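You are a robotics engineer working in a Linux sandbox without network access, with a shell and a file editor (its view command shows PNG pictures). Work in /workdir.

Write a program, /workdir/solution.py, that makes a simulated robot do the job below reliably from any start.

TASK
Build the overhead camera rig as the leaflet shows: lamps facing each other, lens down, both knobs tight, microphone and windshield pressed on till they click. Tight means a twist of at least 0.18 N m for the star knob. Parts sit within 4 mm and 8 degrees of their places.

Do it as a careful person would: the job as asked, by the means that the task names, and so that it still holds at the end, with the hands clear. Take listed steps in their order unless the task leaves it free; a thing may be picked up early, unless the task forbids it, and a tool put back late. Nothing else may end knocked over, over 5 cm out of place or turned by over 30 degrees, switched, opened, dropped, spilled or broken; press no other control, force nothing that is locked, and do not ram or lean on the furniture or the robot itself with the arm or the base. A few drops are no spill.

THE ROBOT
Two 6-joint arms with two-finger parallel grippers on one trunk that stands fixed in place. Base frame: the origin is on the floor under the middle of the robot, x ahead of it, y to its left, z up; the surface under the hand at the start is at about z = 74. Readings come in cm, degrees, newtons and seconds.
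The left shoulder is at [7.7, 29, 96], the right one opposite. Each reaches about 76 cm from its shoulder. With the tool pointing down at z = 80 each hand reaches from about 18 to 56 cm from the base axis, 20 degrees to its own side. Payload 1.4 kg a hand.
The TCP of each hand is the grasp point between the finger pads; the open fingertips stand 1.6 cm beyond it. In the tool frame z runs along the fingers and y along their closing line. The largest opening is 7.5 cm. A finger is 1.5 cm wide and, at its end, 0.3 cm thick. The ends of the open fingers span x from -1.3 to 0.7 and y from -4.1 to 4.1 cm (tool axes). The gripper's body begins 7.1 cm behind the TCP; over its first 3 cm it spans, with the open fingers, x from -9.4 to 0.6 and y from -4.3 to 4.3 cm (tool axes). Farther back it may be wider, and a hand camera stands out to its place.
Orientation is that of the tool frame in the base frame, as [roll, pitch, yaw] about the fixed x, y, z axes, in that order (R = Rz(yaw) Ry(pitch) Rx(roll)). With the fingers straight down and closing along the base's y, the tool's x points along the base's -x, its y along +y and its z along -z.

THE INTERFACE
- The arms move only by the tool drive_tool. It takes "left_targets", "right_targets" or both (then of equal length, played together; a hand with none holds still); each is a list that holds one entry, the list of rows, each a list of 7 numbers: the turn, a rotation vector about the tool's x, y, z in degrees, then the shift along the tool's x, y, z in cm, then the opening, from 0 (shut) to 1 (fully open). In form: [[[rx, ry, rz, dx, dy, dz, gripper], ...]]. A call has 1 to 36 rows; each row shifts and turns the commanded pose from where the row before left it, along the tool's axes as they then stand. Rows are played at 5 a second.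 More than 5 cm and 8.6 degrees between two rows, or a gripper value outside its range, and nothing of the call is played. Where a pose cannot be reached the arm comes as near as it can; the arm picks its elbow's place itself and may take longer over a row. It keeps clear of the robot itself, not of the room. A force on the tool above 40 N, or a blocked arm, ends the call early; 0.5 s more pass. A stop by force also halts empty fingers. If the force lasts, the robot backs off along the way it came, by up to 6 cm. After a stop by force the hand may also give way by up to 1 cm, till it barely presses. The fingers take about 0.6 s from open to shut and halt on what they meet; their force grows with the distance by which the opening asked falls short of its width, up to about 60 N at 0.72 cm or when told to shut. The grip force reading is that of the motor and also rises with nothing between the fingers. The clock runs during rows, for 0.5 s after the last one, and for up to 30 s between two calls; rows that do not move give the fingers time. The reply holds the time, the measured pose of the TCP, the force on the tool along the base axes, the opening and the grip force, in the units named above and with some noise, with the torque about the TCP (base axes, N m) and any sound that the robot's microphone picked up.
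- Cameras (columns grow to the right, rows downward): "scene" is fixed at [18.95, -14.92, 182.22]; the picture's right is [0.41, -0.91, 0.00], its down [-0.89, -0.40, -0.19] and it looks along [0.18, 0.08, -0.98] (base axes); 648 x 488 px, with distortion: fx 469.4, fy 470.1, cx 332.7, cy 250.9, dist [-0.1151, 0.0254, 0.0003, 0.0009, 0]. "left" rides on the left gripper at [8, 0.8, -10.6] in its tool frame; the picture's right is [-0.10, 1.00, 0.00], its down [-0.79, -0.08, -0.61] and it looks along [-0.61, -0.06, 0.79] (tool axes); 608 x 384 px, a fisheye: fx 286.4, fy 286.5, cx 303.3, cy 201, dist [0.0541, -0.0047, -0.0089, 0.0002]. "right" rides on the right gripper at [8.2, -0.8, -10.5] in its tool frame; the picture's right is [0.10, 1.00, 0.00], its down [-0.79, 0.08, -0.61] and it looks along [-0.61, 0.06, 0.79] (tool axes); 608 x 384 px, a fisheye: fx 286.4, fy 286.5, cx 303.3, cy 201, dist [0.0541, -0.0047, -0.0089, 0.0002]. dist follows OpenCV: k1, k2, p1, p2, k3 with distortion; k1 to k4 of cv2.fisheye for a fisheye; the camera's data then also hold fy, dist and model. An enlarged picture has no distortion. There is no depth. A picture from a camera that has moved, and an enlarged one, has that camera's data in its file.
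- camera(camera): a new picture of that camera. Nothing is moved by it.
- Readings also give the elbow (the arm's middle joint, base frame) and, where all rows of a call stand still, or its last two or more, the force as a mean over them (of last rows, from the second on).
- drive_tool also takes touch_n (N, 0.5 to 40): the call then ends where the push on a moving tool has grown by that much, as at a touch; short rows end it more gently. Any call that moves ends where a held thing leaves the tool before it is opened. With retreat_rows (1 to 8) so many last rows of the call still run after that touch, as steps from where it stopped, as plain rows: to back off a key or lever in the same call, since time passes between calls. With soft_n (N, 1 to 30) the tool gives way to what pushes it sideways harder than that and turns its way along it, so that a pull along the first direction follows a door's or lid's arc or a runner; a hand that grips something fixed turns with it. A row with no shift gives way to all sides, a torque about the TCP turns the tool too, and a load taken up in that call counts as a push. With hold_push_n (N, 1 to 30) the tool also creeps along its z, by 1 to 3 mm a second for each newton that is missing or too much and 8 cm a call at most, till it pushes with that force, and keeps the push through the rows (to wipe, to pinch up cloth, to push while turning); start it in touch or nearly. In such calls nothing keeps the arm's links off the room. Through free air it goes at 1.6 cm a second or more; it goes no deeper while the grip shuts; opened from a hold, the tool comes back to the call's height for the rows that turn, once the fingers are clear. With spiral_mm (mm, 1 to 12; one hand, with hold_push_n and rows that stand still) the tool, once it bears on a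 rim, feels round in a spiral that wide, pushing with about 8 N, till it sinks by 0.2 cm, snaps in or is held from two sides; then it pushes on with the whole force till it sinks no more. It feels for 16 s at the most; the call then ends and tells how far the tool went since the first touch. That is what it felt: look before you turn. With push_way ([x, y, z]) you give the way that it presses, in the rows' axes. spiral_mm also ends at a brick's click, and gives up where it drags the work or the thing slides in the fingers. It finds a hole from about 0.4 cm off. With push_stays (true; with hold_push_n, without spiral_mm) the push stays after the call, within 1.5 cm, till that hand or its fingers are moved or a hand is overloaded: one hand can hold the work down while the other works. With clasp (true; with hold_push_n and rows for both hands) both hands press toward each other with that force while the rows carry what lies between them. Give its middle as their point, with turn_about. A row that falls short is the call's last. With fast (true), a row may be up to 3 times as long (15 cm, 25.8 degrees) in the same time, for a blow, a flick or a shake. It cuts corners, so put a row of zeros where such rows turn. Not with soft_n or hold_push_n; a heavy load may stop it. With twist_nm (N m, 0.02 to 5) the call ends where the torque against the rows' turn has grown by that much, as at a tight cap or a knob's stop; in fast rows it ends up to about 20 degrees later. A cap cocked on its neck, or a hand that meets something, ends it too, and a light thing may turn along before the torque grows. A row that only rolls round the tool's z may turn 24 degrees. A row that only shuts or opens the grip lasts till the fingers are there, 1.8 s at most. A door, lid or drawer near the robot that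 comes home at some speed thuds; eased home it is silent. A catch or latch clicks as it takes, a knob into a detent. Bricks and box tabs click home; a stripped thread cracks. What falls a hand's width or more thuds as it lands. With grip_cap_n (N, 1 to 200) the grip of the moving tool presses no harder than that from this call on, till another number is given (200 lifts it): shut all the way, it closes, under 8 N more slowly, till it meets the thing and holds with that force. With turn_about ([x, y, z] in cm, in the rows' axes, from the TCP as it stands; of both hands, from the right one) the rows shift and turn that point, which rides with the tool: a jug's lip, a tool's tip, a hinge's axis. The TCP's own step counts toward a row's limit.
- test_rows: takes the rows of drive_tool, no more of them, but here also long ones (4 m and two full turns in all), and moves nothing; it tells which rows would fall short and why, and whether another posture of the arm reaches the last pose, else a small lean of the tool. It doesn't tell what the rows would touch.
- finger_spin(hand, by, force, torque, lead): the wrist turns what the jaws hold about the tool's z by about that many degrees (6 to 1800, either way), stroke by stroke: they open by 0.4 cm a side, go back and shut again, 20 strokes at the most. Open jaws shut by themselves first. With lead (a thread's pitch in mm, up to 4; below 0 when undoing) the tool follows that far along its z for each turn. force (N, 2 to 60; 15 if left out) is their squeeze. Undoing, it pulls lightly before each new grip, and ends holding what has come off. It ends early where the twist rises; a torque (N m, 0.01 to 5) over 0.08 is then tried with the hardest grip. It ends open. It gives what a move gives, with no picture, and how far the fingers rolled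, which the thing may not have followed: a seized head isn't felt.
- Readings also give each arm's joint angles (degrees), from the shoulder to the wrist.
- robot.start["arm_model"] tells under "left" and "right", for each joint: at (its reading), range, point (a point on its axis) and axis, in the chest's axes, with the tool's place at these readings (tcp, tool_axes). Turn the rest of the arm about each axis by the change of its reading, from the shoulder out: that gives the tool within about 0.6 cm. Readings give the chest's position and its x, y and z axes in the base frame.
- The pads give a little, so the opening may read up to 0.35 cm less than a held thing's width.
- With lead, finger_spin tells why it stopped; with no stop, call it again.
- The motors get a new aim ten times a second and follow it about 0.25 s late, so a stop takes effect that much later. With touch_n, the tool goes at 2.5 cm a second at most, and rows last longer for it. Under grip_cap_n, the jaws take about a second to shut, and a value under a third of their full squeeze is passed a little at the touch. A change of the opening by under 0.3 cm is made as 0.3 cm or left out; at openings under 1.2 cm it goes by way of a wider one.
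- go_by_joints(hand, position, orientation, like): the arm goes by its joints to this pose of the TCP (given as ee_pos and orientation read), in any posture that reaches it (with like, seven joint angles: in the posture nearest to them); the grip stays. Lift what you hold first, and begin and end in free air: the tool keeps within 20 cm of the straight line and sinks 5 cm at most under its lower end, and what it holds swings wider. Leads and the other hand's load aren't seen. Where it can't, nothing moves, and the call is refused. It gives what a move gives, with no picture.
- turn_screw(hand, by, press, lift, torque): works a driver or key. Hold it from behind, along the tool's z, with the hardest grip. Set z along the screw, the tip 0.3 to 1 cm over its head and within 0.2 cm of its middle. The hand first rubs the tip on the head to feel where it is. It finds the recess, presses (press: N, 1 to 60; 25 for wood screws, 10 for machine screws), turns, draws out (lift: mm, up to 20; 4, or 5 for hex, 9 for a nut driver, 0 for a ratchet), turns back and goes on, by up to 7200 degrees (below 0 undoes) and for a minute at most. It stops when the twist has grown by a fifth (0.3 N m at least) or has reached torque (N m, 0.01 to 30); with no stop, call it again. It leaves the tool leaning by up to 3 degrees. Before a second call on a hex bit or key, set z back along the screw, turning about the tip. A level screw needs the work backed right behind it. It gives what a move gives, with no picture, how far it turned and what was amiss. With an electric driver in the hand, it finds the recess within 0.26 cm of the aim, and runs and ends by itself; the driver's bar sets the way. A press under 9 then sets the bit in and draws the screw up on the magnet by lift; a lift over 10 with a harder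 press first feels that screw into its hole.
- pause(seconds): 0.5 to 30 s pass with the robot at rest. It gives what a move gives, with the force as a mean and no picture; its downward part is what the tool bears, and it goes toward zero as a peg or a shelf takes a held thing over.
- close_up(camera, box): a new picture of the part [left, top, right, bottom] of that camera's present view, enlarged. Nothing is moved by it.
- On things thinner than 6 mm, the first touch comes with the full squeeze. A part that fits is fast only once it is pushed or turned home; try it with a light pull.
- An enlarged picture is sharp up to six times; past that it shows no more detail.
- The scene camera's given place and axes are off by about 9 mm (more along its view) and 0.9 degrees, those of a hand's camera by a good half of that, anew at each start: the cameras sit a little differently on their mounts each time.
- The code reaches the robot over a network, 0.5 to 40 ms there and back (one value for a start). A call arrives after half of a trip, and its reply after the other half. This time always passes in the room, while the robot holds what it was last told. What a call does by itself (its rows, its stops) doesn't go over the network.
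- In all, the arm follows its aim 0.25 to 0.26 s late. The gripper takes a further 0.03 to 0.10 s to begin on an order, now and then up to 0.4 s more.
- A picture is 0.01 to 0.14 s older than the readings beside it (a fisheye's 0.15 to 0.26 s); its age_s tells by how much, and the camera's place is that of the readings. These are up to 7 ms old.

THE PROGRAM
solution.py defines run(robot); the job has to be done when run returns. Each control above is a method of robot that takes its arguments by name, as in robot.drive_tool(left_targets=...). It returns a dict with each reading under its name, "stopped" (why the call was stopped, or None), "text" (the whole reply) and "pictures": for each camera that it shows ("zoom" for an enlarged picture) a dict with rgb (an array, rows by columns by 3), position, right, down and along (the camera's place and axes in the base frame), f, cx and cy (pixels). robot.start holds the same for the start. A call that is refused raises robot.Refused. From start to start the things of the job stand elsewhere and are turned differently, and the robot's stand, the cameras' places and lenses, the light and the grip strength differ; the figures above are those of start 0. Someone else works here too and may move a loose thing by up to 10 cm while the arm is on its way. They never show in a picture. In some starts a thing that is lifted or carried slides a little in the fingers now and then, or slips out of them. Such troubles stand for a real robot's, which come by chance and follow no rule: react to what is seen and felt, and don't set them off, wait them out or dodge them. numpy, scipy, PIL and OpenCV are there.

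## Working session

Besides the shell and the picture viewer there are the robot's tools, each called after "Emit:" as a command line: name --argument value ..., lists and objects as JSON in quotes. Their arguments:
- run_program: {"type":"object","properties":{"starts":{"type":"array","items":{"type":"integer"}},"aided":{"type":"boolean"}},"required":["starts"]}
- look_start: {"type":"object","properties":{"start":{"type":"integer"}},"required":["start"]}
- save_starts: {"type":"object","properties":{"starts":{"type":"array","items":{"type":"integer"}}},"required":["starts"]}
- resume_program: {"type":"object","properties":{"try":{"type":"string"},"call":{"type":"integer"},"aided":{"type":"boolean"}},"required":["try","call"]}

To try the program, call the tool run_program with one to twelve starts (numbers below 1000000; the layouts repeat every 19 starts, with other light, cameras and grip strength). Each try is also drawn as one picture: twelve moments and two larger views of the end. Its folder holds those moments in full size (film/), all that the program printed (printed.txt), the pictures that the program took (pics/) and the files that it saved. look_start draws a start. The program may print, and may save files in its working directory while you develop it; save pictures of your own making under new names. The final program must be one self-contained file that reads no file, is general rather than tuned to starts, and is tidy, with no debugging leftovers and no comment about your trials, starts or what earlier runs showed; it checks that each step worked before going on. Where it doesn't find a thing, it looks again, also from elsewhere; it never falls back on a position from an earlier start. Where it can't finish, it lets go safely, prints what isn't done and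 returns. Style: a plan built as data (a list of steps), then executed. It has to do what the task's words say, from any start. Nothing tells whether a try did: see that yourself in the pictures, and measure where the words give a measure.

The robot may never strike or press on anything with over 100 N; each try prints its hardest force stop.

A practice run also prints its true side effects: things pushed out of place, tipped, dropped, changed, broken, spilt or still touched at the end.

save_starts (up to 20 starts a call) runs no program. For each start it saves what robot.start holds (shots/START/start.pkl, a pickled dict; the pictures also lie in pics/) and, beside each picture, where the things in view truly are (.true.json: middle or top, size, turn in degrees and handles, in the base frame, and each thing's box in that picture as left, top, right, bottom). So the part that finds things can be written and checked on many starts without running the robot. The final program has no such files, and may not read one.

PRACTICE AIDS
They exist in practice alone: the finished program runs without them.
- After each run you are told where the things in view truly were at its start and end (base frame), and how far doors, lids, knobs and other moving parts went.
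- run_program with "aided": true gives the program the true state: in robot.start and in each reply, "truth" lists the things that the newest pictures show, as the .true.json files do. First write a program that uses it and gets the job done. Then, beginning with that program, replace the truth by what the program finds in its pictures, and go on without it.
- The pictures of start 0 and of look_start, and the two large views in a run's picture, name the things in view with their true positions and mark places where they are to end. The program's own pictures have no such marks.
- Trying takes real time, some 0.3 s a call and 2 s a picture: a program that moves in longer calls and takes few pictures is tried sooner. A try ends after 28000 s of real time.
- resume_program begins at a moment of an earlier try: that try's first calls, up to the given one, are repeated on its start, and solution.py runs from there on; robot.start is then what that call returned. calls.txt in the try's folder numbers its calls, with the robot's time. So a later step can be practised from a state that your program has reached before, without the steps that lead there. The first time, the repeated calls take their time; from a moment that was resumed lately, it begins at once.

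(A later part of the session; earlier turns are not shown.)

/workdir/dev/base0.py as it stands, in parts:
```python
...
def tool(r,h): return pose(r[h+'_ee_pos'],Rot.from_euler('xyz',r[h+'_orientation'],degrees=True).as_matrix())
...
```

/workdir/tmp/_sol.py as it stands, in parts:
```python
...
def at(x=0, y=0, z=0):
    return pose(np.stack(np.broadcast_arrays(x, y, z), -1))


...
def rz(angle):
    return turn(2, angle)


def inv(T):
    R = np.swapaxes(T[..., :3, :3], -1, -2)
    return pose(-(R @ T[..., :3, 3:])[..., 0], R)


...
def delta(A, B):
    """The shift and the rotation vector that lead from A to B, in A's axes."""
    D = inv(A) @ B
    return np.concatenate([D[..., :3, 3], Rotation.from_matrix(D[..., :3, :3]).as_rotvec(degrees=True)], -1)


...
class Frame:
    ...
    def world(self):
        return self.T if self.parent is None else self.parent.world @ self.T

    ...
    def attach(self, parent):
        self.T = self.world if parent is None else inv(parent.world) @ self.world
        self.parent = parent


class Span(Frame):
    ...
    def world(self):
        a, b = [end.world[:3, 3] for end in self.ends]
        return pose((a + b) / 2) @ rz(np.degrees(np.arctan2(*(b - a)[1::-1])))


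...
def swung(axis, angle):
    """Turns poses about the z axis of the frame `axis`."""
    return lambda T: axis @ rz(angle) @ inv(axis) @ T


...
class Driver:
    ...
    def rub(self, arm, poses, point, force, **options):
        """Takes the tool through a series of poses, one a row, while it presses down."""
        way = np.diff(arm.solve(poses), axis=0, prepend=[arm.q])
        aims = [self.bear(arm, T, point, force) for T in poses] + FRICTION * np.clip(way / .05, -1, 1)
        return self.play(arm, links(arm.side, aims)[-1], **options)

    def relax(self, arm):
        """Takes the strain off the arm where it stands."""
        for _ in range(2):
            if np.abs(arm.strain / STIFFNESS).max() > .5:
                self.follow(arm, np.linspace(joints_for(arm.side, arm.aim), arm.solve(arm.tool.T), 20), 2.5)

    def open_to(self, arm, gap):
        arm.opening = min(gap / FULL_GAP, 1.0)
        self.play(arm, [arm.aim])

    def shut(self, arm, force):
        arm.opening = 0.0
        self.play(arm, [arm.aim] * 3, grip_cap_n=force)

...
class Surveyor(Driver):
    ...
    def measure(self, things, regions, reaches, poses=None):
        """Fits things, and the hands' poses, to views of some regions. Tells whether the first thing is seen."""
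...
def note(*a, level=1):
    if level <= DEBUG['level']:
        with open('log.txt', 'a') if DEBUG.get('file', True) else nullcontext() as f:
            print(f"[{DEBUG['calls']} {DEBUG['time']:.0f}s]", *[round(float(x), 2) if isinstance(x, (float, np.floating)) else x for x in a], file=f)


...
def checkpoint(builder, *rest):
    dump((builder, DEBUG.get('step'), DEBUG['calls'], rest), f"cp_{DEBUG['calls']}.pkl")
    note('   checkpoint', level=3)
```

```bash
cd /workdir; ls runs/020_start43/cp_* | tr '\n' ' '; cat > dev/trial.py <<'E'
def trial(b, first, arm, seat, guides):
    thing = arm.held
    hold = inv(thing.T)
    span = 120
    seat.T = seat.T @ at(.09, -.04)
    def stroke(a0, a1, force, step=6, **o):
        h = delta(seat.world, arm.tool.T @ inv(hold))[2]
        start = seat.world @ at(z=h) @ hold
        poses = np.array([swung(seat.world, a)(start) for a in np.linspace(a0, a1, int(abs(a1 - a0) / step) + 1)[1:]])
        return b.rub(arm, np.vstack([poses, poses[-1:], poses[-1:]]), seat.world[:3, 3], force, **o)
    a0 = 0
    for k in range(24):
        stopped = stroke(a0, -90, 3, twist_nm=.3)
        note('stroke', k, stopped, delta(seat.world, arm.tool.T @ inv(hold)), arm.force, arm.torque, arm.gap, arm.strain)
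        if stopped:
            checkpoint(b, arm, seat, guides)
            break
        b.relax(arm)
        b.open_to(arm, 4.2)
        a0 = 30
        stroke(-90, a0, 0, 8)
        if k % 4 == 0:
            thing.attach(guides[0]); thing.stance = in_seat; thing.T = thing.T @ rz(-120)
            note(b.measure([thing, *guides], [thing.region], (.4, .2, .1, .05)), delta(seat.world, thing.world))
        b.shut(arm, 20)
        note('   regrip', delta(seat.world, arm.tool.T @ inv(hold)), arm.gap)
        if arm.gap < 2: break
E
ls runs/020_start43/cp_* | head -1 | sed 's#^#/workdir/#' > dev/resume.txt; cat dev/resume.txt
```

```text
runs/020_start43/cp_655.pkl runs/020_start43/cp_682.pkl runs/020_start43/cp_700.pkl runs/020_start43/cp_713.pkl runs/020_start43/cp_730.pkl runs/020_start43/cp_779.pkl runs/020_start43/cp_792.pkl runs/020_start43/cp_821.pkl /workdir/runs/020_start43/cp_655.pkl
```

```bash
cd /workdir && wc -l dev/src/* && cat dev/trial.py && cat dev/resume.txt && cat dev/src/y_exp.py && cat dev/src/j_plan.py
```

```text
  244 dev/src/a_geom.py
  155 dev/src/b_parts.py
  236 dev/src/c_arm.py
  240 dev/src/d_lens.py
  152 dev/src/e_find.py
  325 dev/src/f_plan.py
  119 dev/src/g_robot.py
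  183 dev/src/h_eyes.py
  154 dev/src/i_hands.py
   88 dev/src/j_plan.py
   26 dev/src/y_exp.py
   87 dev/src/z_debug.py
 2009 total
def trial(b, first, arm, seat, guides):
    thing = arm.held
    hold = inv(thing.T)
    span = 120
    seat.T = seat.T @ at(.09, -.04)
    def stroke(a0, a1, force, step=6, **o):
        h = delta(seat.world, arm.tool.T @ inv(hold))[2]
        start = seat.world @ at(z=h) @ hold
        poses = np.array([swung(seat.world, a)(start) for a in np.linspace(a0, a1, int(abs(a1 - a0) / step) + 1)[1:]])
        return b.rub(arm, np.vstack([poses, poses[-1:], poses[-1:]]), seat.world[:3, 3], force, **o)
    a0 = 0
    for k in range(24):
        stopped = stroke(a0, -90, 3, twist_nm=.3)
        note('stroke', k, stopped, delta(seat.world, arm.tool.T @ inv(hold)), arm.force, arm.torque, arm.gap, arm.strain)
        if stopped:
            checkpoint(b, arm, seat, guides)
            break
        b.relax(arm)
        b.open_to(arm, 4.2)
        a0 = 30
        stroke(-90, a0, 0, 8)
        if k % 4 == 0:
            thing.attach(guides[0]); thing.stance = in_seat; thing.T = thing.T @ rz(-120)
            note(b.measure([thing, *guides], [thing.region], (.4, .2, .1, .05)), delta(seat.world, thing.world))
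        b.shut(arm, 20)
        note('   regrip', delta(seat.world, arm.tool.T @ inv(hold)), arm.gap)
        if arm.gap < 2: break
/workdir/runs/020_start43/cp_655.pkl


def run(robot):
    robot = Counter(robot)
    first = 0
    if robot.start.get('time_s', 9) > 1:
        b, first, DEBUG['calls'], rest = restore(open('/workdir/dev/resume.txt').read().strip(), robot)
        for t in b.scene.things: t.shape = t.kind.shape
        if os.path.exists('/workdir/dev/trial.py'):
            exec(open('/workdir/dev/trial.py').read(), globals())
            first = trial(b, first, *rest)
            if first is None: return
    else:
        b = Builder(robot)
        b.survey()
        b.built['base'] = b.rig
    for DEBUG['step'], step in list(enumerate(PLAN))[first:]:
        checkpoint(b)
        note('==', step.name)
        try:
            b.install(step)
        except Mishap as e:
            note('MISHAP', e)
            if any(a.held for a in b.arms) or step.kind in (POST, BAR, KNOB): return
        except KeyError:
            pass


# ---------------------------------------------------------------------------------- the plan

@dataclass(eq=False)
class Step:
    name: str
    kind: Kind
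    on: tuple           # the part that takes it, or the two that it spans
    place: np.ndarray   # its pose there
    guides: tuple = ()  # further parts that it is lined up with


PLAN = [
    Step('microphone', MICROPHONE, ('base',), at(6.75, -7, 1.65)),
    Step('windshield', WINDSHIELD, ('microphone',), at(z=3.8)),
    Step('right lamp', LAMP, ('base',), at(-5.5, -12, 1.65)),
    Step('left lamp', LAMP, ('base',), at(-5.5, 12, 1.65) @ rz(180)),
    Step('blue filter', BLUE_FILTER, ('right lamp',), at(0, .82, 4.1)),
    Step('orange filter', ORANGE_FILTER, ('left lamp',), at(0, .82, 4.1)),
    Step('right post', POST, ('base',), at(1.94, -13, 1.65)),
    Step('left post', POST, ('base',), at(1.94, 13, 1.65)),
    Step('cross bar', BAR, ('right post', 'left post'), at(z=15)),
    Step('right knob', KNOB, ('right post',), at(z=16), ('cross bar',)),
    Step('left knob', KNOB, ('left post',), at(z=16), ('cross bar',)),
    Step('cradle', CRADLE, ('cross bar',), at()),
    Step('camera', CAMERA, ('cradle',), at(z=.4)),
]


class Builder(Fitter):
    """Carries out the plan."""

    def __init__(self, robot):
        super().__init__(robot)
        self.built = {}

    def part_for(self, step):
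        """The rightmost loose part of the step's kind, as the plan takes the right side first."""
        loose = [thing for thing in self.all_of(step.kind) if thing not in self.built.values()]
        return min(loose, key=lambda thing: thing.world[1, 3], default=None)

    def seat_for(self, step):
        places = [Frame(step.place, self.built[name]) for name in step.on]
        return Span(*places) if len(places) == 2 else places[0]

    def fetch(self, step):
        """Gets the step's part into a hand that can seat it, by way of the table if need be."""
        for _ in range(4):
            if self.part_for(step) is None:
                self.survey()
            thing = self.part_for(step)
            if thing is None:
                raise Mishap(f'the {step.name} is not found')
            near = self.arms[int(thing.middle[1] < 0)]
            self.travel(self.scene.other(near), PARK)
            self.watch(near, thing.region)
            self.confirm(thing)
            leg = plan_carry(self.scene, thing, self.seat_for(step).world)
            if leg.arm is None:
                raise Mishap(f'the {step.name} is out of reach')
            note('   leg', leg.arm.name, leg.cost, 'width', leg.width, 'lean', angle_between(leg.pick[:3, 2], -UP), angle_between(leg.hold[:3, 2], -UP), 'hold', leg.hold[:3, 3], 'via', None if leg.stopover is None else leg.stopover[:3, 3])  #dbg
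            height = LIFT + (thing.kind.depth if thing.stance is in_seat else 0)
            self.grasp(thing, leg)
            self.lift(leg.arm, height)
            if leg.stopover is None:
                return leg.arm
            self.set_down(leg.arm, leg.stopover)
        raise Mishap(f'no hold is found for the {step.name}')

    def install(self, step):
        arm, kind = self.fetch(step), step.kind
        thing, place = arm.held, self.seat_for(step)
        guides = [self.built[name] for name in step.on + step.guides]
        chosen = self.best_pose(arm, seat_poses(kind, place.world), seat_ways(kind, place.world))
        seat = Frame(inv(place.world) @ chosen, place)
        self.reach(arm, raised(kind.depth + 2.3)(chosen) @ inv(thing.T))
        mouths = np.vstack([apply(chosen @ at(x), box(2.5, 2.5, (kind.depth, kind.depth + 2.5))) for x in kind.mouths])
        self.watch(self.scene.other(arm), mouths)
        self.sight_seat(arm, seat, guides, (.8, .4, .2, .1, .05))
        checkpoint(self, arm, seat, guides)  #dbg
        if kind is KNOB: raise Mishap('stop')  #dbg
        self.insert(arm, seat, guides)
        self.let_go(arm, guides[0] if len(step.on) == 1 else self.rig, in_seat)
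        if not self.inspect(thing, seat, guides):
            raise Mishap(f'the {step.name} does not sit right')
        thing.stance = in_place
        self.built[step.name] = thing
```

```bash
cd /workdir && cat dev/src/g_robot.py
```

```text
# ------------------------------------------------------------------------------------- robot

class Driver:
    """Moves the arms and takes pictures."""

    def __init__(self, robot):
        self.robot = robot
        self.arms = [Arm(name, robot.start) for name in ('left', 'right')]
        self.scene = Scene(self.arms)
        self.clicks = 0

    def play(self, arm, aims, **options):
        """Gives the motors one aim for each row. Tells why they were stopped, if they were."""
        for some in np.array_split(np.array(aims), (len(aims) + 35) // 36):
            rows = []
            for aim in some:
                step = delta(arm.aim, aim)
                shift, turning = step[:3].round(2), step[3:].round(1)
                arm.aim = arm.aim @ motion([*shift, *turning])
                rows.append(np.r_[turning, shift, arm.opening].tolist())
            reply = self.robot.drive_tool(**{arm.name + '_targets': [rows]}, **options)
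            self.clicks += reply['text'].count('snap')
            for each in self.arms:
                each.read(reply)
            if reply['stopped']:
                return reply['stopped']
        return None

    def follow(self, arm, angles, pace, **options):
        """Leads the motors' aim through a close series of joint angles, at most `pace` cm a row, and rests there."""
        angles = np.vstack([joints_for(arm.side, arm.aim), angles])
        poses = links(arm.side, angles)[-1]
        steps = delta(poses[:-1], poses[1:])
        rows = np.r_[0, np.cumsum(np.maximum(length(steps[:, :3]) / pace, length(steps[:, 3:]) / min(8, 3 * pace)))]
        stops = np.r_[np.linspace(0, rows[-1], int(rows[-1]) + 2)[1:], rows[-1], rows[-1]]
        angles = np.stack([np.interp(stops, rows, joint) for joint in angles.T], -1)
        return self.play(arm, links(arm.side, angles)[-1], **options)

    def glide(self, arm, angles, pace):
        """Moves through free air, with each joint's aim as far ahead as its friction needs."""
        arm.feel_free()
        last = angles[-1] - angles[-20]
        if stopped := self.follow(arm, angles + np.where(np.abs(last) > FRICTION / 8, FRICTION * np.sign(last), arm.lead), pace):
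            raise Mishap('the arm was stopped: ' + stopped)

    def travel(self, arm, goal):
        """Brings the arm to the joint angles `goal` by a free way."""
        for tolerance in (1, 1.5, 2, 3):
            miss = delta(arm.true_pose(goal), arm.true_pose(arm.q))
            if length(miss[:3]) < tolerance and length(miss[3:]) < 2.5 * tolerance:
                return
            arm.correct(arm.bent_pose())
            arm.located = False
            path = plan_path(self.scene, arm, goal)
            self.glide(arm, np.vstack([np.linspace(a, b, 60) for a, b in zip(path, path[1:])]), 4)
            arm.feel_free()
        raise Mishap('the arm does not get there')

    def line(self, arm, T):
        """Joint angles along the straight line from the tool to the true pose T."""
        return arm.solve(arm.tool.T @ motion(np.linspace(0, 1, 20)[:, None] * delta(arm.tool.T, T)))

    def slide(self, arm, T, pace=1.0):
        arm.feel_free()
        self.glide(arm, self.line(arm, T), pace)

    def settle(self, arm, T, tolerance=.1, pace=1.0):
        """Slides to T, and then makes up for what the soft joints leave over."""
        for _ in range(4):
            self.slide(arm, T, pace)
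            arm.feel_free()
            miss = T[:3, 3] - arm.tool.T[:3, 3]
            note('      settle', miss * 10, length(delta(T, arm.tool.T)[3:]), arm.force, level=3)  #dbg
            if length(miss * [1, 1, .5]) < tolerance and length(delta(T, arm.tool.T)[3:]) < 10 * tolerance:
                break

    def bear(self, arm, T, point, force, twist=0.0):
        """The motors' aim with which the tool, held at the true pose T, presses down at a point."""
        q = arm.solve(T)
        return q + joint_torques(arm.side, q, point, -force * UP, twist) * (1 / STIFFNESS + arm.errors[12:18])

    def press(self, arm, T, point, force):
        """Presses straight down. Aiming the tool lower instead would make the soft wrist shove sideways."""
        way = arm.solve(raised(-1)(T)) - arm.solve(T)
        aim = self.bear(arm, T, point, force) + np.where(np.abs(way) > .15, FRICTION * np.sign(way), arm.lead)
        return self.follow(arm, np.linspace(joints_for(arm.side, arm.aim), aim, 20), 1.2)

    def rub(self, arm, poses, point, force, **options):
        """Takes the tool through a series of poses, one a row, while it presses down."""
        way = np.diff(arm.solve(poses), axis=0, prepend=[arm.q])
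        aims = [self.bear(arm, T, point, force) for T in poses] + FRICTION * np.clip(way / .05, -1, 1)
        return self.play(arm, links(arm.side, aims)[-1], **options)

    def relax(self, arm):
        """Takes the strain off the arm where it stands."""
        for _ in range(2):
            if np.abs(arm.strain / STIFFNESS).max() > .5:
                self.follow(arm, np.linspace(joints_for(arm.side, arm.aim), arm.solve(arm.tool.T), 20), 2.5)

    def open_to(self, arm, gap):
        arm.opening = min(gap / FULL_GAP, 1.0)
        self.play(arm, [arm.aim])

    def shut(self, arm, force):
        arm.opening = 0.0
        self.play(arm, [arm.aim] * 3, grip_cap_n=force)

    def look(self, arm, points=None):
        """A view from the arm's camera; a close one if there are points to be shown."""
        screen = self.scene.other(arm).screen()
        if points is None:
            return View(self.robot.camera(camera=arm.name)['pictures'][arm.name], arm, screen)
        pixels = arm.pixels(points)
        middle, half = (pixels.min(0) + pixels.max(0)) / 2, np.clip(np.ptp(pixels, axis=0).max() / 2, 45, 185)
        middle = np.clip(middle, half, arm.lens.size - half)
        region = np.r_[middle - half, middle + half].astype(int).tolist()
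        return View(self.robot.close_up(camera=arm.name, box=region)['pictures']['zoom'], arm, screen)
```

```bash
cd /workdir && cat dev/src/i_hands.py
```

```text
class Fitter(Surveyor):
    """Takes parts, sets them down and puts them in their seats."""

    def grasp(self, thing, leg):
        arm, grasp, was = leg.arm, inv(thing.world) @ leg.pick, thing.middle
        self.open_to(arm, leg.width + SPARE)
        self.reach(arm, backed(standoff(thing.shape, leg.hold, leg.width + SPARE))(leg.pick))
        self.confirm(thing)
        if length(thing.middle - was) > 1.2:
            raise Mishap(f'the {thing.kind.name} has shifted')
        self.settle(arm, thing.world @ grasp, .13, 1.5)
        self.shut(arm, thing.kind.squeeze)
        note('   shut', arm.gap, 'for', leg.width)  #dbg
        if abs(arm.gap - leg.width + .1) > min(.5, .7 * leg.width):
            self.withdraw(arm, thing, leg.width + SPARE)
            raise Mishap(f'the fingers missed the {thing.kind.name}')
        arm.held, thing.parent, thing.T, thing.stance = thing, arm.tool, inv(leg.hold), in_hand

    def lift(self, arm, height=LIFT):
        self.relax(arm)
        self.slide(arm, raised(height)(arm.tool.T))

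    def check_hold(self, arm, guides=(), regions=None, reaches=(.8, .4, .2, .1, .05)):
        """Measures how the part sits in the hand, along with the things that it is to be lined up with."""
        thing = arm.held
        things, regions = [thing, *guides], regions or [thing.region]
        swivels = [at(z=dz) @ ry(angle) @ thing.T for angle in (0, 15, -15, 30, -30) for dz in (0, 1)]
        if arm.gap < .1 or not (self.measure(things, regions, reaches)
                                or self.measure(things, regions, (1.5, .8, .4, .2, .1, .05), swivels)):
            raise Mishap(f'the {thing.kind.name} is not seen in the hand')

    def best_pose(self, arm, poses, ways):
        """Of like poses for the held part, the one that suits the arm best."""
        thing, gap = arm.held, arm.gap + RELEASE
        ways = ways + ways_out(thing.shape, inv(thing.T), gap, len(poses))
        cost = self.scene.rate(arm, poses @ inv(thing.T), gap, ways, [thing])
        note('   best pose', cost.min())  #dbg
        if np.isinf(cost.min()):
            raise Mishap(f'the {thing.kind.name} cannot be put there as it is held')
        return poses[cost.argmin()]

    def withdraw(self, arm, thing, gap):
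        self.open_to(arm, gap)
        self.slide(arm, backed(standoff(thing.shape, inv(thing.world) @ arm.tool.T, gap))(arm.tool.T), 1.5)

    def let_go(self, arm, parent, stance):
        self.relax(arm)
        thing, arm.held = arm.held, None
        thing.attach(parent)
        thing.stance = stance
        self.withdraw(arm, thing, arm.gap + RELEASE + .15)

    def set_down(self, arm, place):
        thing = arm.held
        place = self.best_pose(arm, place @ thing.kind.symmetries, [raised(LIFT)])
        self.reach(arm, raised(LIFT)(place) @ inv(thing.T))
        self.check_hold(arm)
        self.settle(arm, raised(.5)(place) @ inv(thing.T), .2)
        self.press(arm, raised(-.15)(place) @ inv(thing.T), thing.middle, .5)
        self.let_go(arm, None, on_table)
        thing.T = place

    def sight_seat(self, arm, seat, guides, reaches=(.4, .15, .06, .04)):
        """Measures the held part against its seat, and gives the shift and the turn by which it is off."""
        kind = arm.held.kind
        top = delta(seat.world, arm.held.world)[2] + min(kind.shape.high[2], 9)
        regions = [apply(seat.world @ at(x), box(6, 6, (kind.depth - 2, top))) for x in kind.mouths]
        self.check_hold(arm, guides, regions, reaches)
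        return delta(seat.world, arm.held.world)

    def hover(self, arm, seat, height, tolerance):
        """Holds the part at a height over its seat's mouth. `seat` is a frame on the thing that takes the part."""
        self.settle(arm, raised(arm.held.kind.depth + height)(seat.world) @ inv(arm.held.T), tolerance)

    def line_up(self, arm, seat, guides):
        """Brings the held part just over its seat, till sight and the motors' readings agree on where it is."""
        for height in (.9, .6, .6):
            self.hover(arm, seat, height, .2)
            expected = delta(seat.world, arm.held.world)
            surprise = self.sight_seat(arm, seat, guides) - expected
            note('   line up', height, expected, surprise)  #dbg
            if length(surprise[:3]) < .12 and length(surprise[3:]) < 1:
                break

    def sink(self, arm, seat, limit):
        """Lowers the held part along its seat's axis, pressing as hard as needed up to a limit."""
        thing, force, clicks = arm.held, 1.0, self.clicks
        height = delta(seat.world, thing.world)[2]
        for _ in range(30):
            goal = max(height - (.2 if force > 1 else .8), -.1)
            stopped = self.press(arm, raised(goal)(seat.world) @ inv(thing.T), seat.world[:3, 3], force)
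            was, height = height, delta(seat.world, thing.world)[2]
            note('     sink', force, delta(seat.world, thing.world), arm.force, level=2)  #dbg
            if stopped or self.clicks > clicks:
                break
            if was - height < .2 or height < .1:
                if force >= limit or (force > 1 and height < .1 and not thing.kind.clicks):
                    break
                force = min(1.4 * force + 2, limit)
        self.relax(arm)

    def stir(self, arm, seat, reach):
        """Rubs the held part round on its seat's mouth, in a spiral that widens to `reach` and closes again."""
        kind, phase = arm.held.kind, np.arange(1, 37)
        radius = reach * np.interp(phase, [0, 28, 36], [.2, 1, 0])
        yaw = 0 if kind.round else np.minimum(np.degrees(radius / kind.shape.radius), 2) * np.sin(phase * 1.1)
        poses = seat.world @ at(radius * np.cos(phase * .7), radius * np.sin(phase * .7), kind.depth - .15) @ rz(yaw)
        self.rub(arm, poses @ inv(arm.held.T), seat.world[:3, 3], 2.2)

    def sunk(self, arm, seat):
        """How far the held part is in its seat's mouth, or in the least entered of its mouths."""
        kind = arm.held.kind
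        note('     at', delta(seat.world, arm.held.world), arm.force, level=2)  #dbg
        return kind.depth - apply(inv(seat.world) @ arm.held.world, [(x, 0, 0) for x in kind.mouths])[:, 2].max()

    def enter(self, arm, seat, guides):
        """Gets the held part into its seat's mouth, by sight and then by feel."""
        thing, kind = arm.held, arm.held.kind
        for reach in (.25, .35, .35, .45, .45, .55):
            self.line_up(arm, seat, guides)
            self.hover(arm, seat, .35, .1)
            self.press(arm, raised(kind.depth - .15)(seat.world) @ inv(thing.T), seat.world[:3, 3], 1.7)
            if self.sunk(arm, seat) < .3:
                self.stir(arm, seat, reach)
            if self.sunk(arm, seat) > .1:
                miss = self.sight_seat(arm, seat, guides)
                if self.sunk(arm, seat) > .25 and length(miss[:2]) < .35:
                    return
            self.lift(arm, self.sunk(arm, seat) + .9)
        raise Mishap(f'the {kind.name} does not go into its seat')

    def insert(self, arm, seat, guides):
        """Pushes the held part home."""
        kind, clicks = arm.held.kind, self.clicks
        self.enter(arm, seat, guides)
        for extra in (1, 1.4):
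            self.sink(arm, seat, kind.push * extra)
            miss = self.sight_seat(arm, seat, guides)
            note('   sunk', miss, self.clicks - clicks)  #dbg
            if self.clicks > clicks or (miss[2] < .3 and not kind.clicks):
                break

    def inspect(self, thing, seat, guides):
        """Whether a part that has been let go sits in its seat. If it is seen anywhere near, its pose is updated."""
        home = inv(thing.parent.world) @ seat.world
        poses = [home, home @ at(z=.5), thing.T]
        if not self.measure([thing, *guides], [thing.region], (.5, .25, .12, .06), poses):
            self.lose(thing)
            return False
        miss = delta(seat.world, thing.world)
        note('   seated', miss)  #dbg
        return length(miss[:3]) < .25 and length(miss[3:5 if thing.kind.round else 6]) < 4
```

Emit:
resume_program --try "020_start43" --call 655

```text
start 43: the program ran to its end; ended at 822 s after 110 calls; force stops 0; side effects: rig knob r is still touched; picture: runs/021_start43/film.png
truly, at the start (base frame, cm): square post middle [45.6, 36.6, 83.0], turned -72.0 degrees; video lamp middle [35.3, 37.8, 78.0], turned 88.0 degrees; orange filter middle [49.1, -26.3, 77.5], turned -119.0 degrees; square post middle [47.6, 30.4, 83.0], turned -72.0 degrees; video lamp middle [47.6, -34.4, 78.0], turned -146.0 degrees; blue filter middle [52.3, -20.6, 77.5], turned -119.0 degrees; cross bar middle [25.9, -7.6, 74.5], turned -86.0 degrees; camera cradle middle [27.4, -34.0, 75.2], turned 123.0 degrees; little camera middle [32.3, 27.7, 75.9], turned -84.0 degrees; star knob middle [32.7, 51.6, 75.0], turned -44.0 degrees; star knob middle [54.8, -7.2, 75.0], turned 73.0 degrees; microphone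 middle [60.7, -1.6, 75.1], turned -88.0 degrees; windshield middle [54.3, -13.2, 75.5], turned -10.0 degrees; filter block middle [50.8, -23.5, 75.1], turned -119.0 degrees; post block middle [46.6, 33.5, 75.4], turned -72.0 degrees; rig base middle [41.5, 4.0, 76.7], turned -90.0 degrees
truly, at the end (base frame, cm): square post middle [43.3, 17.0, 84.0], turned -90.0 degrees; video lamp middle [35.9, 16.0, 79.6], turned 0.0 degrees; orange filter middle [35.9, 15.2, 82.6], turned -180.0 degrees; square post middle [43.3, -9.0, 84.0], turned 179.0 degrees; video lamp middle [35.9, -8.0, 79.6], turned -180.0 degrees; blue filter middle [35.9, -7.2, 82.6], turned 180.0 degrees; cross bar middle [43.3, 3.9, 91.1], turned -89.0 degrees; camera cradle middle [27.4, -34.0, 75.2], turned 123.0 degrees; little camera middle [32.3, 27.7, 75.9], turned -84.0 degrees; star knob middle [43.3, -9.0, 92.6], turned 66.0 degrees; microphone middle [60.7, -1.6, 75.1], turned -88.0 degrees; windshield middle [54.3, -13.2, 75.5], turned -10.0 degrees; rig base middle [41.5, 4.0, 76.7], turned -90.0 degrees; filter block middle [50.7, -23.5, 75.1], turned -118.0 degrees; leaflet middle [74.0, -5.4, 87.3], turned -91.0 degrees; post block middle [46.2, 33.5, 75.4], turned -71.0 degrees
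```

```bash
cd /workdir && cat dev/src/b_parts.py dev/src/a_geom.py
```

```text
# ------------------------------------------------------------------------------------- parts

def pinch(spot, width, closing, cost=0.0, above=-9.0, within=9.0):
    """Grasps of a spot from all around one closing line ('x', '-x', 'y', '-y' or 'z' of the part).

    The fingertips stay `above` a height, and `within` a distance past the spot sideways, where a
    table may be. Gives each tool pose with its width and cost."""
    line = {'x': rz(90), '-x': rz(-90), 'y': rz(0), '-y': rz(180), 'z': rx(90)}[closing]
    grasps = []
    for tilt in (180,) if closing == 'z' else range(0, 360, 5):
        T = ry(tilt) @ at(z=-.4)
        tips = apply(T, [[.6, 0, 1.6], [-.75, 0, 1.6]])
        way = np.sign(T[0, 2].round(3))
        back = max(0, (way * tips[:, 0]).max() - within)
        up = max(0, above - spot[2] - tips[:, 2].min())
        grasps.append((pose(spot) @ line @ at(-way * back, 0, up) @ T, width, cost))
    return grasps


@dataclass(eq=False)
class Kind:
    """A sort of thing. Its frame has z up as it is built in, and its origin in the middle of its foot."""
    name: str
    shape: Shape
    colours: list        # the colour classes by which it is found
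    folds: int           # its symmetry about z
    rests: list          # the ways it can lie on the table, the usual one first
    grasps: list = ()
    squeeze: float = 60
    depth: float = 0     # how far it sinks from first meeting its seat
    push: float = 8
    clicks: bool = False
    mouths: tuple = (0,)    # where along its x it meets its seat

    def __post_init__(self):
        self.symmetries = rz(np.arange(self.folds) * 360 / self.folds)
        self.round = self.folds > 6
        self.rests = [at(*-apply(R, self.shape.middle)[:2], -apply(R, self.shape.corners)[:, 2].min()) @ R
                      for R in self.rests]

    @cached_property
    def holds(self):
        """The grasps in which the pads, and only they, touch the part: tool poses, widths and costs."""
        pad = grid(np.arange(.6, -8, -.2), [1], np.arange(1.6, -6, -.2)).reshape(-1, 3)
        pad = pad[pad[:, 0] > np.interp(pad[:, 2], [-5.6, -4.3, -1.6, 1.6], [-9.4, -6.3, -3.2, -.75])]
        palm = np.array(PALM_BALLS)
        holds = []
        for T, width, cost in self.grasps:
            gaps = np.array([self.shape.outside(apply(T, pad * [1, side * width / 2, 1])) for side in (1, -1)])
            patch = pad[(gaps.max(0) < .12) & (pad[:, 2] > -2)]
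            if len(patch) > 5 and gaps.min() > -.07 and (self.shape.distance(apply(T, palm[:, :3])) > palm[:, 3]).all():
                holds.append((T, width, cost + .5 / length(patch.std(0))))
        return tuple(map(np.array, zip(*holds)))


def star():
    """The knob's six lobes, as three crossed slabs."""
    lobe = [apply(rz(a), [r, 0, z]) for r, a in [(1.6, 0), (1.53, 9), (1.53, -9), (1.29, 28), (1.29, -28)]
            for z in (.67, 1.75)]
    return [apply(rz([a, a + 180]), lobe).reshape(-1, 3) for a in (30, 90, 150)]


UPRIGHT, INVERTED = rz(0), rx(180)

BASE = Kind('base', Shape(
    plate=[box(17, 32, (0, 1.65), .2)],
    pink=[box((-5.86, 4.72), 17.04, (1, 1.66))],
    black=twice(walls((3.16, 3.16), (2.08, 2.08), (1.65, 5.4)), 1.94, 13),
    steel=twice([lathe((.85, 1.65), (.85, 2.55), (.58, 3), sides=4)], -5.5, 12),
    brass=[lathe((.35, 1.65), (.35, 2), (.22, 2.4), sides=16) + [6.75, -7, 0]]), ['pink'], 1, [UPRIGHT])

POST_BLOCK = Kind('post block', Shape(
    wood=[box(11.6, 5.6, (0, .56))] + twice(walls((4, 4), (2.36, 2.36), (.56, 2.76)), 3.3)), ['wood'], 2, [UPRIGHT])

FILTER_BLOCK = Kind('filter block', Shape(
    wood=[box(12.4, 4.4, (0, .56))] + twice(walls((5.6, 1.76), (4.45, .45), (.56, 2.18)), 3.3)), ['wood', 'blue'], 2, [UPRIGHT])

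MICROPHONE = Kind('microphone', Shape(
    black=[lathe((1.4, 0), (1.4, 1)), lathe((1, 1), (.7, 1.3)), lathe((.7, 1), (.7, 3.4))],
    brass=[lathe((1.03, 3.4), (1.03, 3.8))],
    grey=[lathe((.7, 3.8), (.7, 5.7), (.48, 6))]), ['black', 'pale', 'wood'], 36, [ry(97), UPRIGHT],
    pinch((0, 0, 4.9), 1.4, 'y', above=3.95, within=.55) + pinch((0, 0, 2.3), 1.4, 'y', within=.8)
    + pinch((0, 0, .6), 2.8, 'y', above=.2, within=1.1) + pinch((0, 0, 3.6), 2.06, 'y', 1, within=.7),
    depth=.75, push=30, clicks=True)

WINDSHIELD = Kind('windshield', Shape(
    yellow=[lathe((1.32, 0), (1.5, .3), (1.5, 2.63), (1.22, 3.34), (.61, 3.75), (.1, 3.8))],
    hole=[lathe((.76, -.01), (.76, .1))]), ['yellow'], 36, [ry(90), UPRIGHT],
    pinch((0, 0, 1.6), 3, 'y', within=1.1) + pinch((0, 0, 1.9), 3.7, 'z', 3), depth=2.2, push=30, clicks=True)

LAMP = Kind('lamp', Shape(
    black=[box(3.4, 3.4, (0, 1.9), .06), box(5, (-1.3, .6), (3.8, 8), .15), box(5, (.6, 1.35), (3.7, 4.1))]
    + twice([box((2.17, 2.5), (.6, 1.35), (4.1, 7.9)), box((1.78, 2.17), (1.04, 1.35), (4.1, 7.62))]),
    steel=[lathe((.5, 1.9), (.5, 3.8), sides=12)],
    led=[box(4.3, (.5, .62), (4.2, 7.7))]), ['black'], 1, [UPRIGHT, rx(84), rx(-87), ry(96), ry(-96), INVERTED],
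    [g for sign in ('', '-') for g in pinch((0, -.1, 6.3), 5, sign + 'x', within=1)
     + pinch((0, -.35, 7.4), 1.9, sign + 'y', .7, above=6.8) + pinch((0, 0, 1), 3.4, sign + 'y', 1, above=.3)
     + pinch((0, 0, 1), 3.4, sign + 'x', 1, above=.3)], depth=1.35, push=12)

BLUE_FILTER, ORANGE_FILTER = [Kind(
    colour + ' filter', Shape(**{colour: [box(4.2, .3, (0, 5.8))]}), [like], 2, [rx(90), rx(-90)],
    pinch((0, 0, 5), .3, 'y', above=4.25) + pinch((0, 0, 5), 4.2, 'x', 4, above=4.25),
    squeeze=25, depth=3.9, push=9) for colour, like in (('blue', 'blue'), ('orange', 'wood'))]

POST = Kind('post', Shape(
    steel=[np.vstack([box(2, 2, (.45, 15)), box(1.3, 1.3, (0, 0))]),
           lathe((.3, 15), (.3, 16.6), (.18, 16.8), sides=12)]), ['pale'], 4, [ry(90)],
    [g for z in (7.5, 10, 12, 13.8) for g in pinch((0, 0, z), 2, 'y', .05 * z, within=.8)], depth=3.75, push=10)

BAR = Kind('cross bar', Shape(
    steel=walls((7.05, 5.5), (4.8, 3.6), (0, 1)) + twice([box((3.5, 14.6), 2.55, (0, 1))]),
    hole=twice([lathe((.38, .9), (.38, 1.005), sides=16)], 13)), ['pale'], 2, [UPRIGHT],
    [g for x in (0, 2, -2) for g in pinch((x, 0, .5), 5.5, 'y', .6 * abs(x), above=.15)]
    + [g for x in (5.5, -5.5) for g in pinch((x, 0, .5), 2.55, 'y', 5, above=.15)]
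    + [g for y in (2, -2) for g in pinch((0, y, .5), 7.05, 'x', 4, above=.15)], depth=1.8, mouths=(-13, 13))

KNOB = Kind('star knob', Shape(
    black=[lathe((.88, 0), (.88, .67), sides=16)] + star()), ['black'], 6, [UPRIGHT, INVERTED],
    pinch((0, 0, 1.2), 2.8, 'x', above=.35), depth=.8, push=5)

CRADLE = Kind('cradle', Shape(
    red=walls((6.7, 4.9), (6, 4.22), (1.4, 2.4)) + walls((6.7, 4.9), (2.74, 2.74), (1, 1.4))
    + walls((4.6, 3.4), (2.74, 2.74), (0, 1))), ['red'], 2, [UPRIGHT, INVERTED],
    pinch((0, 0, 1.8), 4.9, 'y', above=1.25) + pinch((0, 0, 1.8), 6.7, 'x', 1.5, above=1.25), depth=1)

CAMERA = Kind('camera', Shape(
    white=[box(5.8, 4, (1, 3.79), .4)], screen=[box(4.4, 3, (3.6, 3.8))],
    black=[lathe((1.2, 0), (1.2, 1))]), ['pale', 'black'], 2, [UPRIGHT, INVERTED, rx(90), rx(-90)],
    pinch((0, 0, 2.8), 4, 'y', above=2.25) + pinch((0, 0, 2.8), 5.8, 'x', .3, above=2.25), depth=2)


# What is to be found, the more striking things first, and the blocks in whose slots some of them stand.
INVENTORY = [POST_BLOCK, FILTER_BLOCK, CRADLE, WINDSHIELD, BAR, LAMP, LAMP, CAMERA, MICROPHONE, KNOB, KNOB,
             BLUE_FILTER, ORANGE_FILTER, POST, POST]
BLOCK_OF = {POST: POST_BLOCK, BLUE_FILTER: FILTER_BLOCK, ORANGE_FILTER: FILTER_BLOCK}
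SLOTS = at([-3.3, 3.3], 0, .6)


class Thing(Frame):
    """A thing on the table or in the rig. Its stance gives the covariance with which it may lie off its pose."""

    def __init__(self, kind, T, parent=None, stance=None):
        super().__init__(T, parent, kind.shape)
        self.kind, self.stance = kind, stance
        self.rivals = []    # other poses that a closer look may yet bear out

    @property
    def middle(self):
        return apply(self.world, self.shape.middle)

    @property
    def region(self):
        return self.middle + 1.2 * (apply(self.world, self.shape.bounds) - self.middle)
"""Builds the overhead camera rig of the leaflet with two arms.

The hands' cameras survey the table and calibrate the arms against the rig's base. For each step
of PLAN the part is found, a grasp is chosen that suits both its present and its final place (by
way of the table if none does), and the part is lined up by sight, seated by feel and inspected.
Lengths are in cm, angles in degrees, forces in N. A pose is a 4 x 4 matrix.
"""
from contextlib import contextmanager, nullcontext
from copy import copy
from dataclasses import dataclass
from functools import cached_property

import cv2
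import numpy as np
from scipy import linalg, ndimage
from scipy.sparse.csgraph import dijkstra
from scipy.spatial import ConvexHull
from scipy.spatial.transform import Rotation

TABLE = 74.0
UP = np.array([0.0, 0.0, 1.0])


class Mishap(Exception):
    """Something did not go as planned; the step is tried again."""


# ---------------------------------------------------------------------------------- geometry

def pose(position=(0, 0, 0), rotation=None):
    position = np.asarray(position, float)
    T = np.tile(np.eye(4), position.shape[:-1] + (1, 1))
    T[..., :3, 3] = position
    if rotation is not None:
        T[..., :3, :3] = rotation
    return T


def at(x=0, y=0, z=0):
    return pose(np.stack(np.broadcast_arrays(x, y, z), -1))


def turn(axis, angle):
    angle = np.radians(angle)
    T = np.tile(np.eye(4), np.shape(angle) + (1, 1))
    i, j = (axis + 1) % 3, (axis + 2) % 3
    T[..., i, i] = T[..., j, j] = np.cos(angle)
    T[..., j, i] = np.sin(angle)
    T[..., i, j] = -np.sin(angle)
    return T


def rx(angle):
    return turn(0, angle)


def ry(angle):
    return turn(1, angle)


def rz(angle):
    return turn(2, angle)


def inv(T):
    R = np.swapaxes(T[..., :3, :3], -1, -2)
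    return pose(-(R @ T[..., :3, 3:])[..., 0], R)


def apply(T, points):
    """Points given in the frame T (or in each of many frames), in T's parent frame."""
    points = np.asarray(points, float)
    shift = T[..., :3, 3] if points.ndim == 1 else T[..., None, :3, 3]
    return points @ np.swapaxes(T[..., :3, :3], -1, -2) + shift


def delta(A, B):
    """The shift and the rotation vector that lead from A to B, in A's axes."""
    D = inv(A) @ B
    return np.concatenate([D[..., :3, 3], Rotation.from_matrix(D[..., :3, :3]).as_rotvec(degrees=True)], -1)


def motion(d):
    """The pose that a shift and a rotation vector lead to."""
    d = np.array(d, float)
    return pose(d[..., :3], Rotation.from_rotvec(d[..., 3:], degrees=True).as_matrix())


def length(v):
    return np.linalg.norm(v, axis=-1)


def unit(v):
    return v / (length(v)[..., None] + 1e-12)


def angle_between(a, b):
    return np.degrees(np.arccos(np.clip((unit(a) * unit(b)).sum(-1), -1, 1)))


def combine(A, B):
    """Every pose of A followed by every pose of B."""
    return (np.reshape(A, (-1, 1, 4, 4)) @ np.reshape(B, (1, -1, 4, 4))).reshape(-1, 4, 4)


def grid(*axes):
    return np.stack(np.meshgrid(*axes, indexing='ij'), -1).astype(float)


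# ------------------------------------------------------------------------------------ shapes

COLOURS = {
    'table': (135, 175, 148), 'plate': (78, 78, 80), 'black': (38, 38, 38), 'pink': (225, 150, 135),
    'red': (160, 45, 42), 'yellow': (185, 150, 25), 'white': (205, 203, 195), 'wood': (175, 135, 80),
    'brass': (170, 135, 45), 'grey': (105, 103, 105), 'blue': (45, 85, 175), 'orange': (205, 115, 35),
    'led': (130, 120, 70), 'screen': None, 'steel': None, 'hole': None}
MATERIALS = list(COLOURS)


def box(x, y, z, rounding=0):
    """The corners of a box; x and y are either widths or ranges."""
    x, y = [(-a / 2, a / 2) if np.isscalar(a) else a for a in (x, y)]
    corners = grid(x, y, z).reshape(-1, 3)
    if not rounding:
        return corners
    outward = np.sign(corners - corners.mean(0))[:, None]
    octant = unit(np.array([[1, 0, 0], [0, 1, 0], [0, 0, 1], [7, 4, 0], [4, 7, 0], [7, 0, 4],
                            [4, 0, 7], [0, 7, 4], [0, 4, 7], [1, 1, 1]]))
    return (corners[:, None] + rounding * outward * (octant - 1)).reshape(-1, 3)


def lathe(*profile, sides=24):
    """A solid of revolution about z, from pairs of radius and height."""
    return apply(rz((np.arange(sides) + .5) * 360 / sides), [[r, 0, z] for r, z in profile]).reshape(-1, 3)


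def walls(outer, inner, z):
    (X, Y), (x, y) = np.divide(outer, 2), np.divide(inner, 2)
    return [box((-X, -x), (-Y, Y), z), box((x, X), (-Y, Y), z), box((-X, X), (y, Y), z), box((-X, X), (-Y, -y), z)]


def twice(solids, x=0, y=0):
    """The solids moved by x and y, and their mirror images (across x, unless y is given)."""
    mirror = [1, -1, 1] if y else [-1, 1, 1]
    return [(s + [x, y, 0]) * m for s in solids for m in (1, mirror)]


class Shape:
    """A union of convex solids, given as lists of corner points under the names of their materials."""

    def __init__(self, **solids):
        pieces = [(points, name) for name, group in solids.items() for points in group]
        self.solids = [points for points, _ in pieces]
        self.material = np.array([MATERIALS.index(name) for _, name in pieces])
        self.corners = np.vstack(self.solids)
        edges, normals, planes, offset = [], [], [], 0
        for points in self.solids:
            hull = ConvexHull(points)
            faces = hull.equations
            planes.append(faces[np.unique(faces.round(4) + 0.0, axis=0, return_index=True)[1]])
            for i, neighbours in enumerate(hull.neighbors):
                for k, j in enumerate(neighbours):
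                    if j > i and faces[i, :3] @ faces[j, :3] < .9999:
                        edges.append(np.delete(hull.simplices[i], k) + offset)
                        normals.append(faces[[i, j], :3])
            offset += len(points)
        self.edges, self.normals, self.planes = np.array(edges), np.array(normals), np.vstack(planes)
        self.crease = (self.normals[:, 0] * self.normals[:, 1]).sum(1) < .77
        self.owner = np.repeat(np.arange(len(planes)), [len(p) for p in planes])
        self.first = np.searchsorted(self.owner, np.arange(len(planes)))
        self.low, self.high = self.corners.min(0), self.corners.max(0)
        self.middle = (self.low + self.high) / 2
        self.radius = length(self.corners - self.middle).max()
        self.bounds = box(*zip(self.low, self.high))
        self.blocks = []
        for points in self.solids:
            middle, half = (points.max(0) + points.min(0)) / 2, np.ptp(points, axis=0) / 2
            reach = length((points - middle)[:, :2]).max()
            self.blocks.append((middle, half, reach if np.pi * reach ** 2 < 4 * half[0] * half[1] else 0))

    def cast(self, origin, rays):
        """Distance, face normal and material where each ray first meets the shape."""
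        slope = rays @ self.planes[:, :3].T
        t = -(self.planes[:, :3] @ origin + self.planes[:, 3]) / np.where(slope == 0, 1e-12, slope)
        entering = np.where(slope < 0, t, -1e9)
        near = np.maximum.reduceat(entering, self.first, axis=1)
        far = np.minimum.reduceat(np.where(slope >= 0, t, 1e9), self.first, axis=1)
        near = np.where((near < far) & (near > 0), near, np.inf)
        solid = near.argmin(1)
        face = np.where(self.owner == solid[:, None], entering, -np.inf).argmax(1)
        return near.min(1), self.planes[face, :3], self.material[solid]

    def outside(self, points):
        """How far the points lie outside the nearest solid's faces; negative within."""
        heights = points @ self.planes[:, :3].T + self.planes[:, 3]
        return np.maximum.reduceat(heights, self.first, axis=-1).min(-1)

    def distance(self, points):
        """The points' signed distance from the boxes and cylinders that enclose the solids."""
        nearest = np.inf
        for middle, half, radius in self.blocks:
            d = np.abs(points - middle) - half
            if radius:
                d = np.stack([length((points - middle)[..., :2]) - radius, d[..., 2]], -1)
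            nearest = np.minimum(nearest, length(np.maximum(d, 0)) + np.minimum(d.max(-1), 0))
        return nearest

    def outline(self):
        """Small balls (x, y, z, radius) along the edges of the shape's bounding box."""
        axes = [np.linspace(a, b, int((b - a) / 1.5) + 2) for a, b in zip(self.low + .1, self.high - .1)]
        points = grid(*axes).reshape(-1, 3)
        on_edge = (np.abs(points - self.middle) > self.high - self.middle - .11).sum(1) > 1
        return np.c_[points[on_edge], np.full(on_edge.sum(), .1)]


class Frame:
    """A pose relative to a parent frame (or to the robot's base), with or without a shape."""

    def __init__(self, T, parent=None, shape=None):
        self.T, self.parent, self.shape = T, parent, shape

    @property
    def world(self):
        return self.T if self.parent is None else self.parent.world @ self.T

    def rides_on(self, frame):
        return self is frame or (self.parent is not None and self.parent.rides_on(frame))

    def attach(self, parent):
        self.T = self.world if parent is None else inv(parent.world) @ self.world
        self.parent = parent


class Span(Frame):
    """A level frame midway between two others, with its x from the first to the second."""

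    def __init__(self, first, second):
        super().__init__(np.eye(4))
        self.ends = first, second

    @property
    def world(self):
        a, b = [end.world[:3, 3] for end in self.ends]
        return pose((a + b) / 2) @ rz(np.degrees(np.arctan2(*(b - a)[1::-1])))
```

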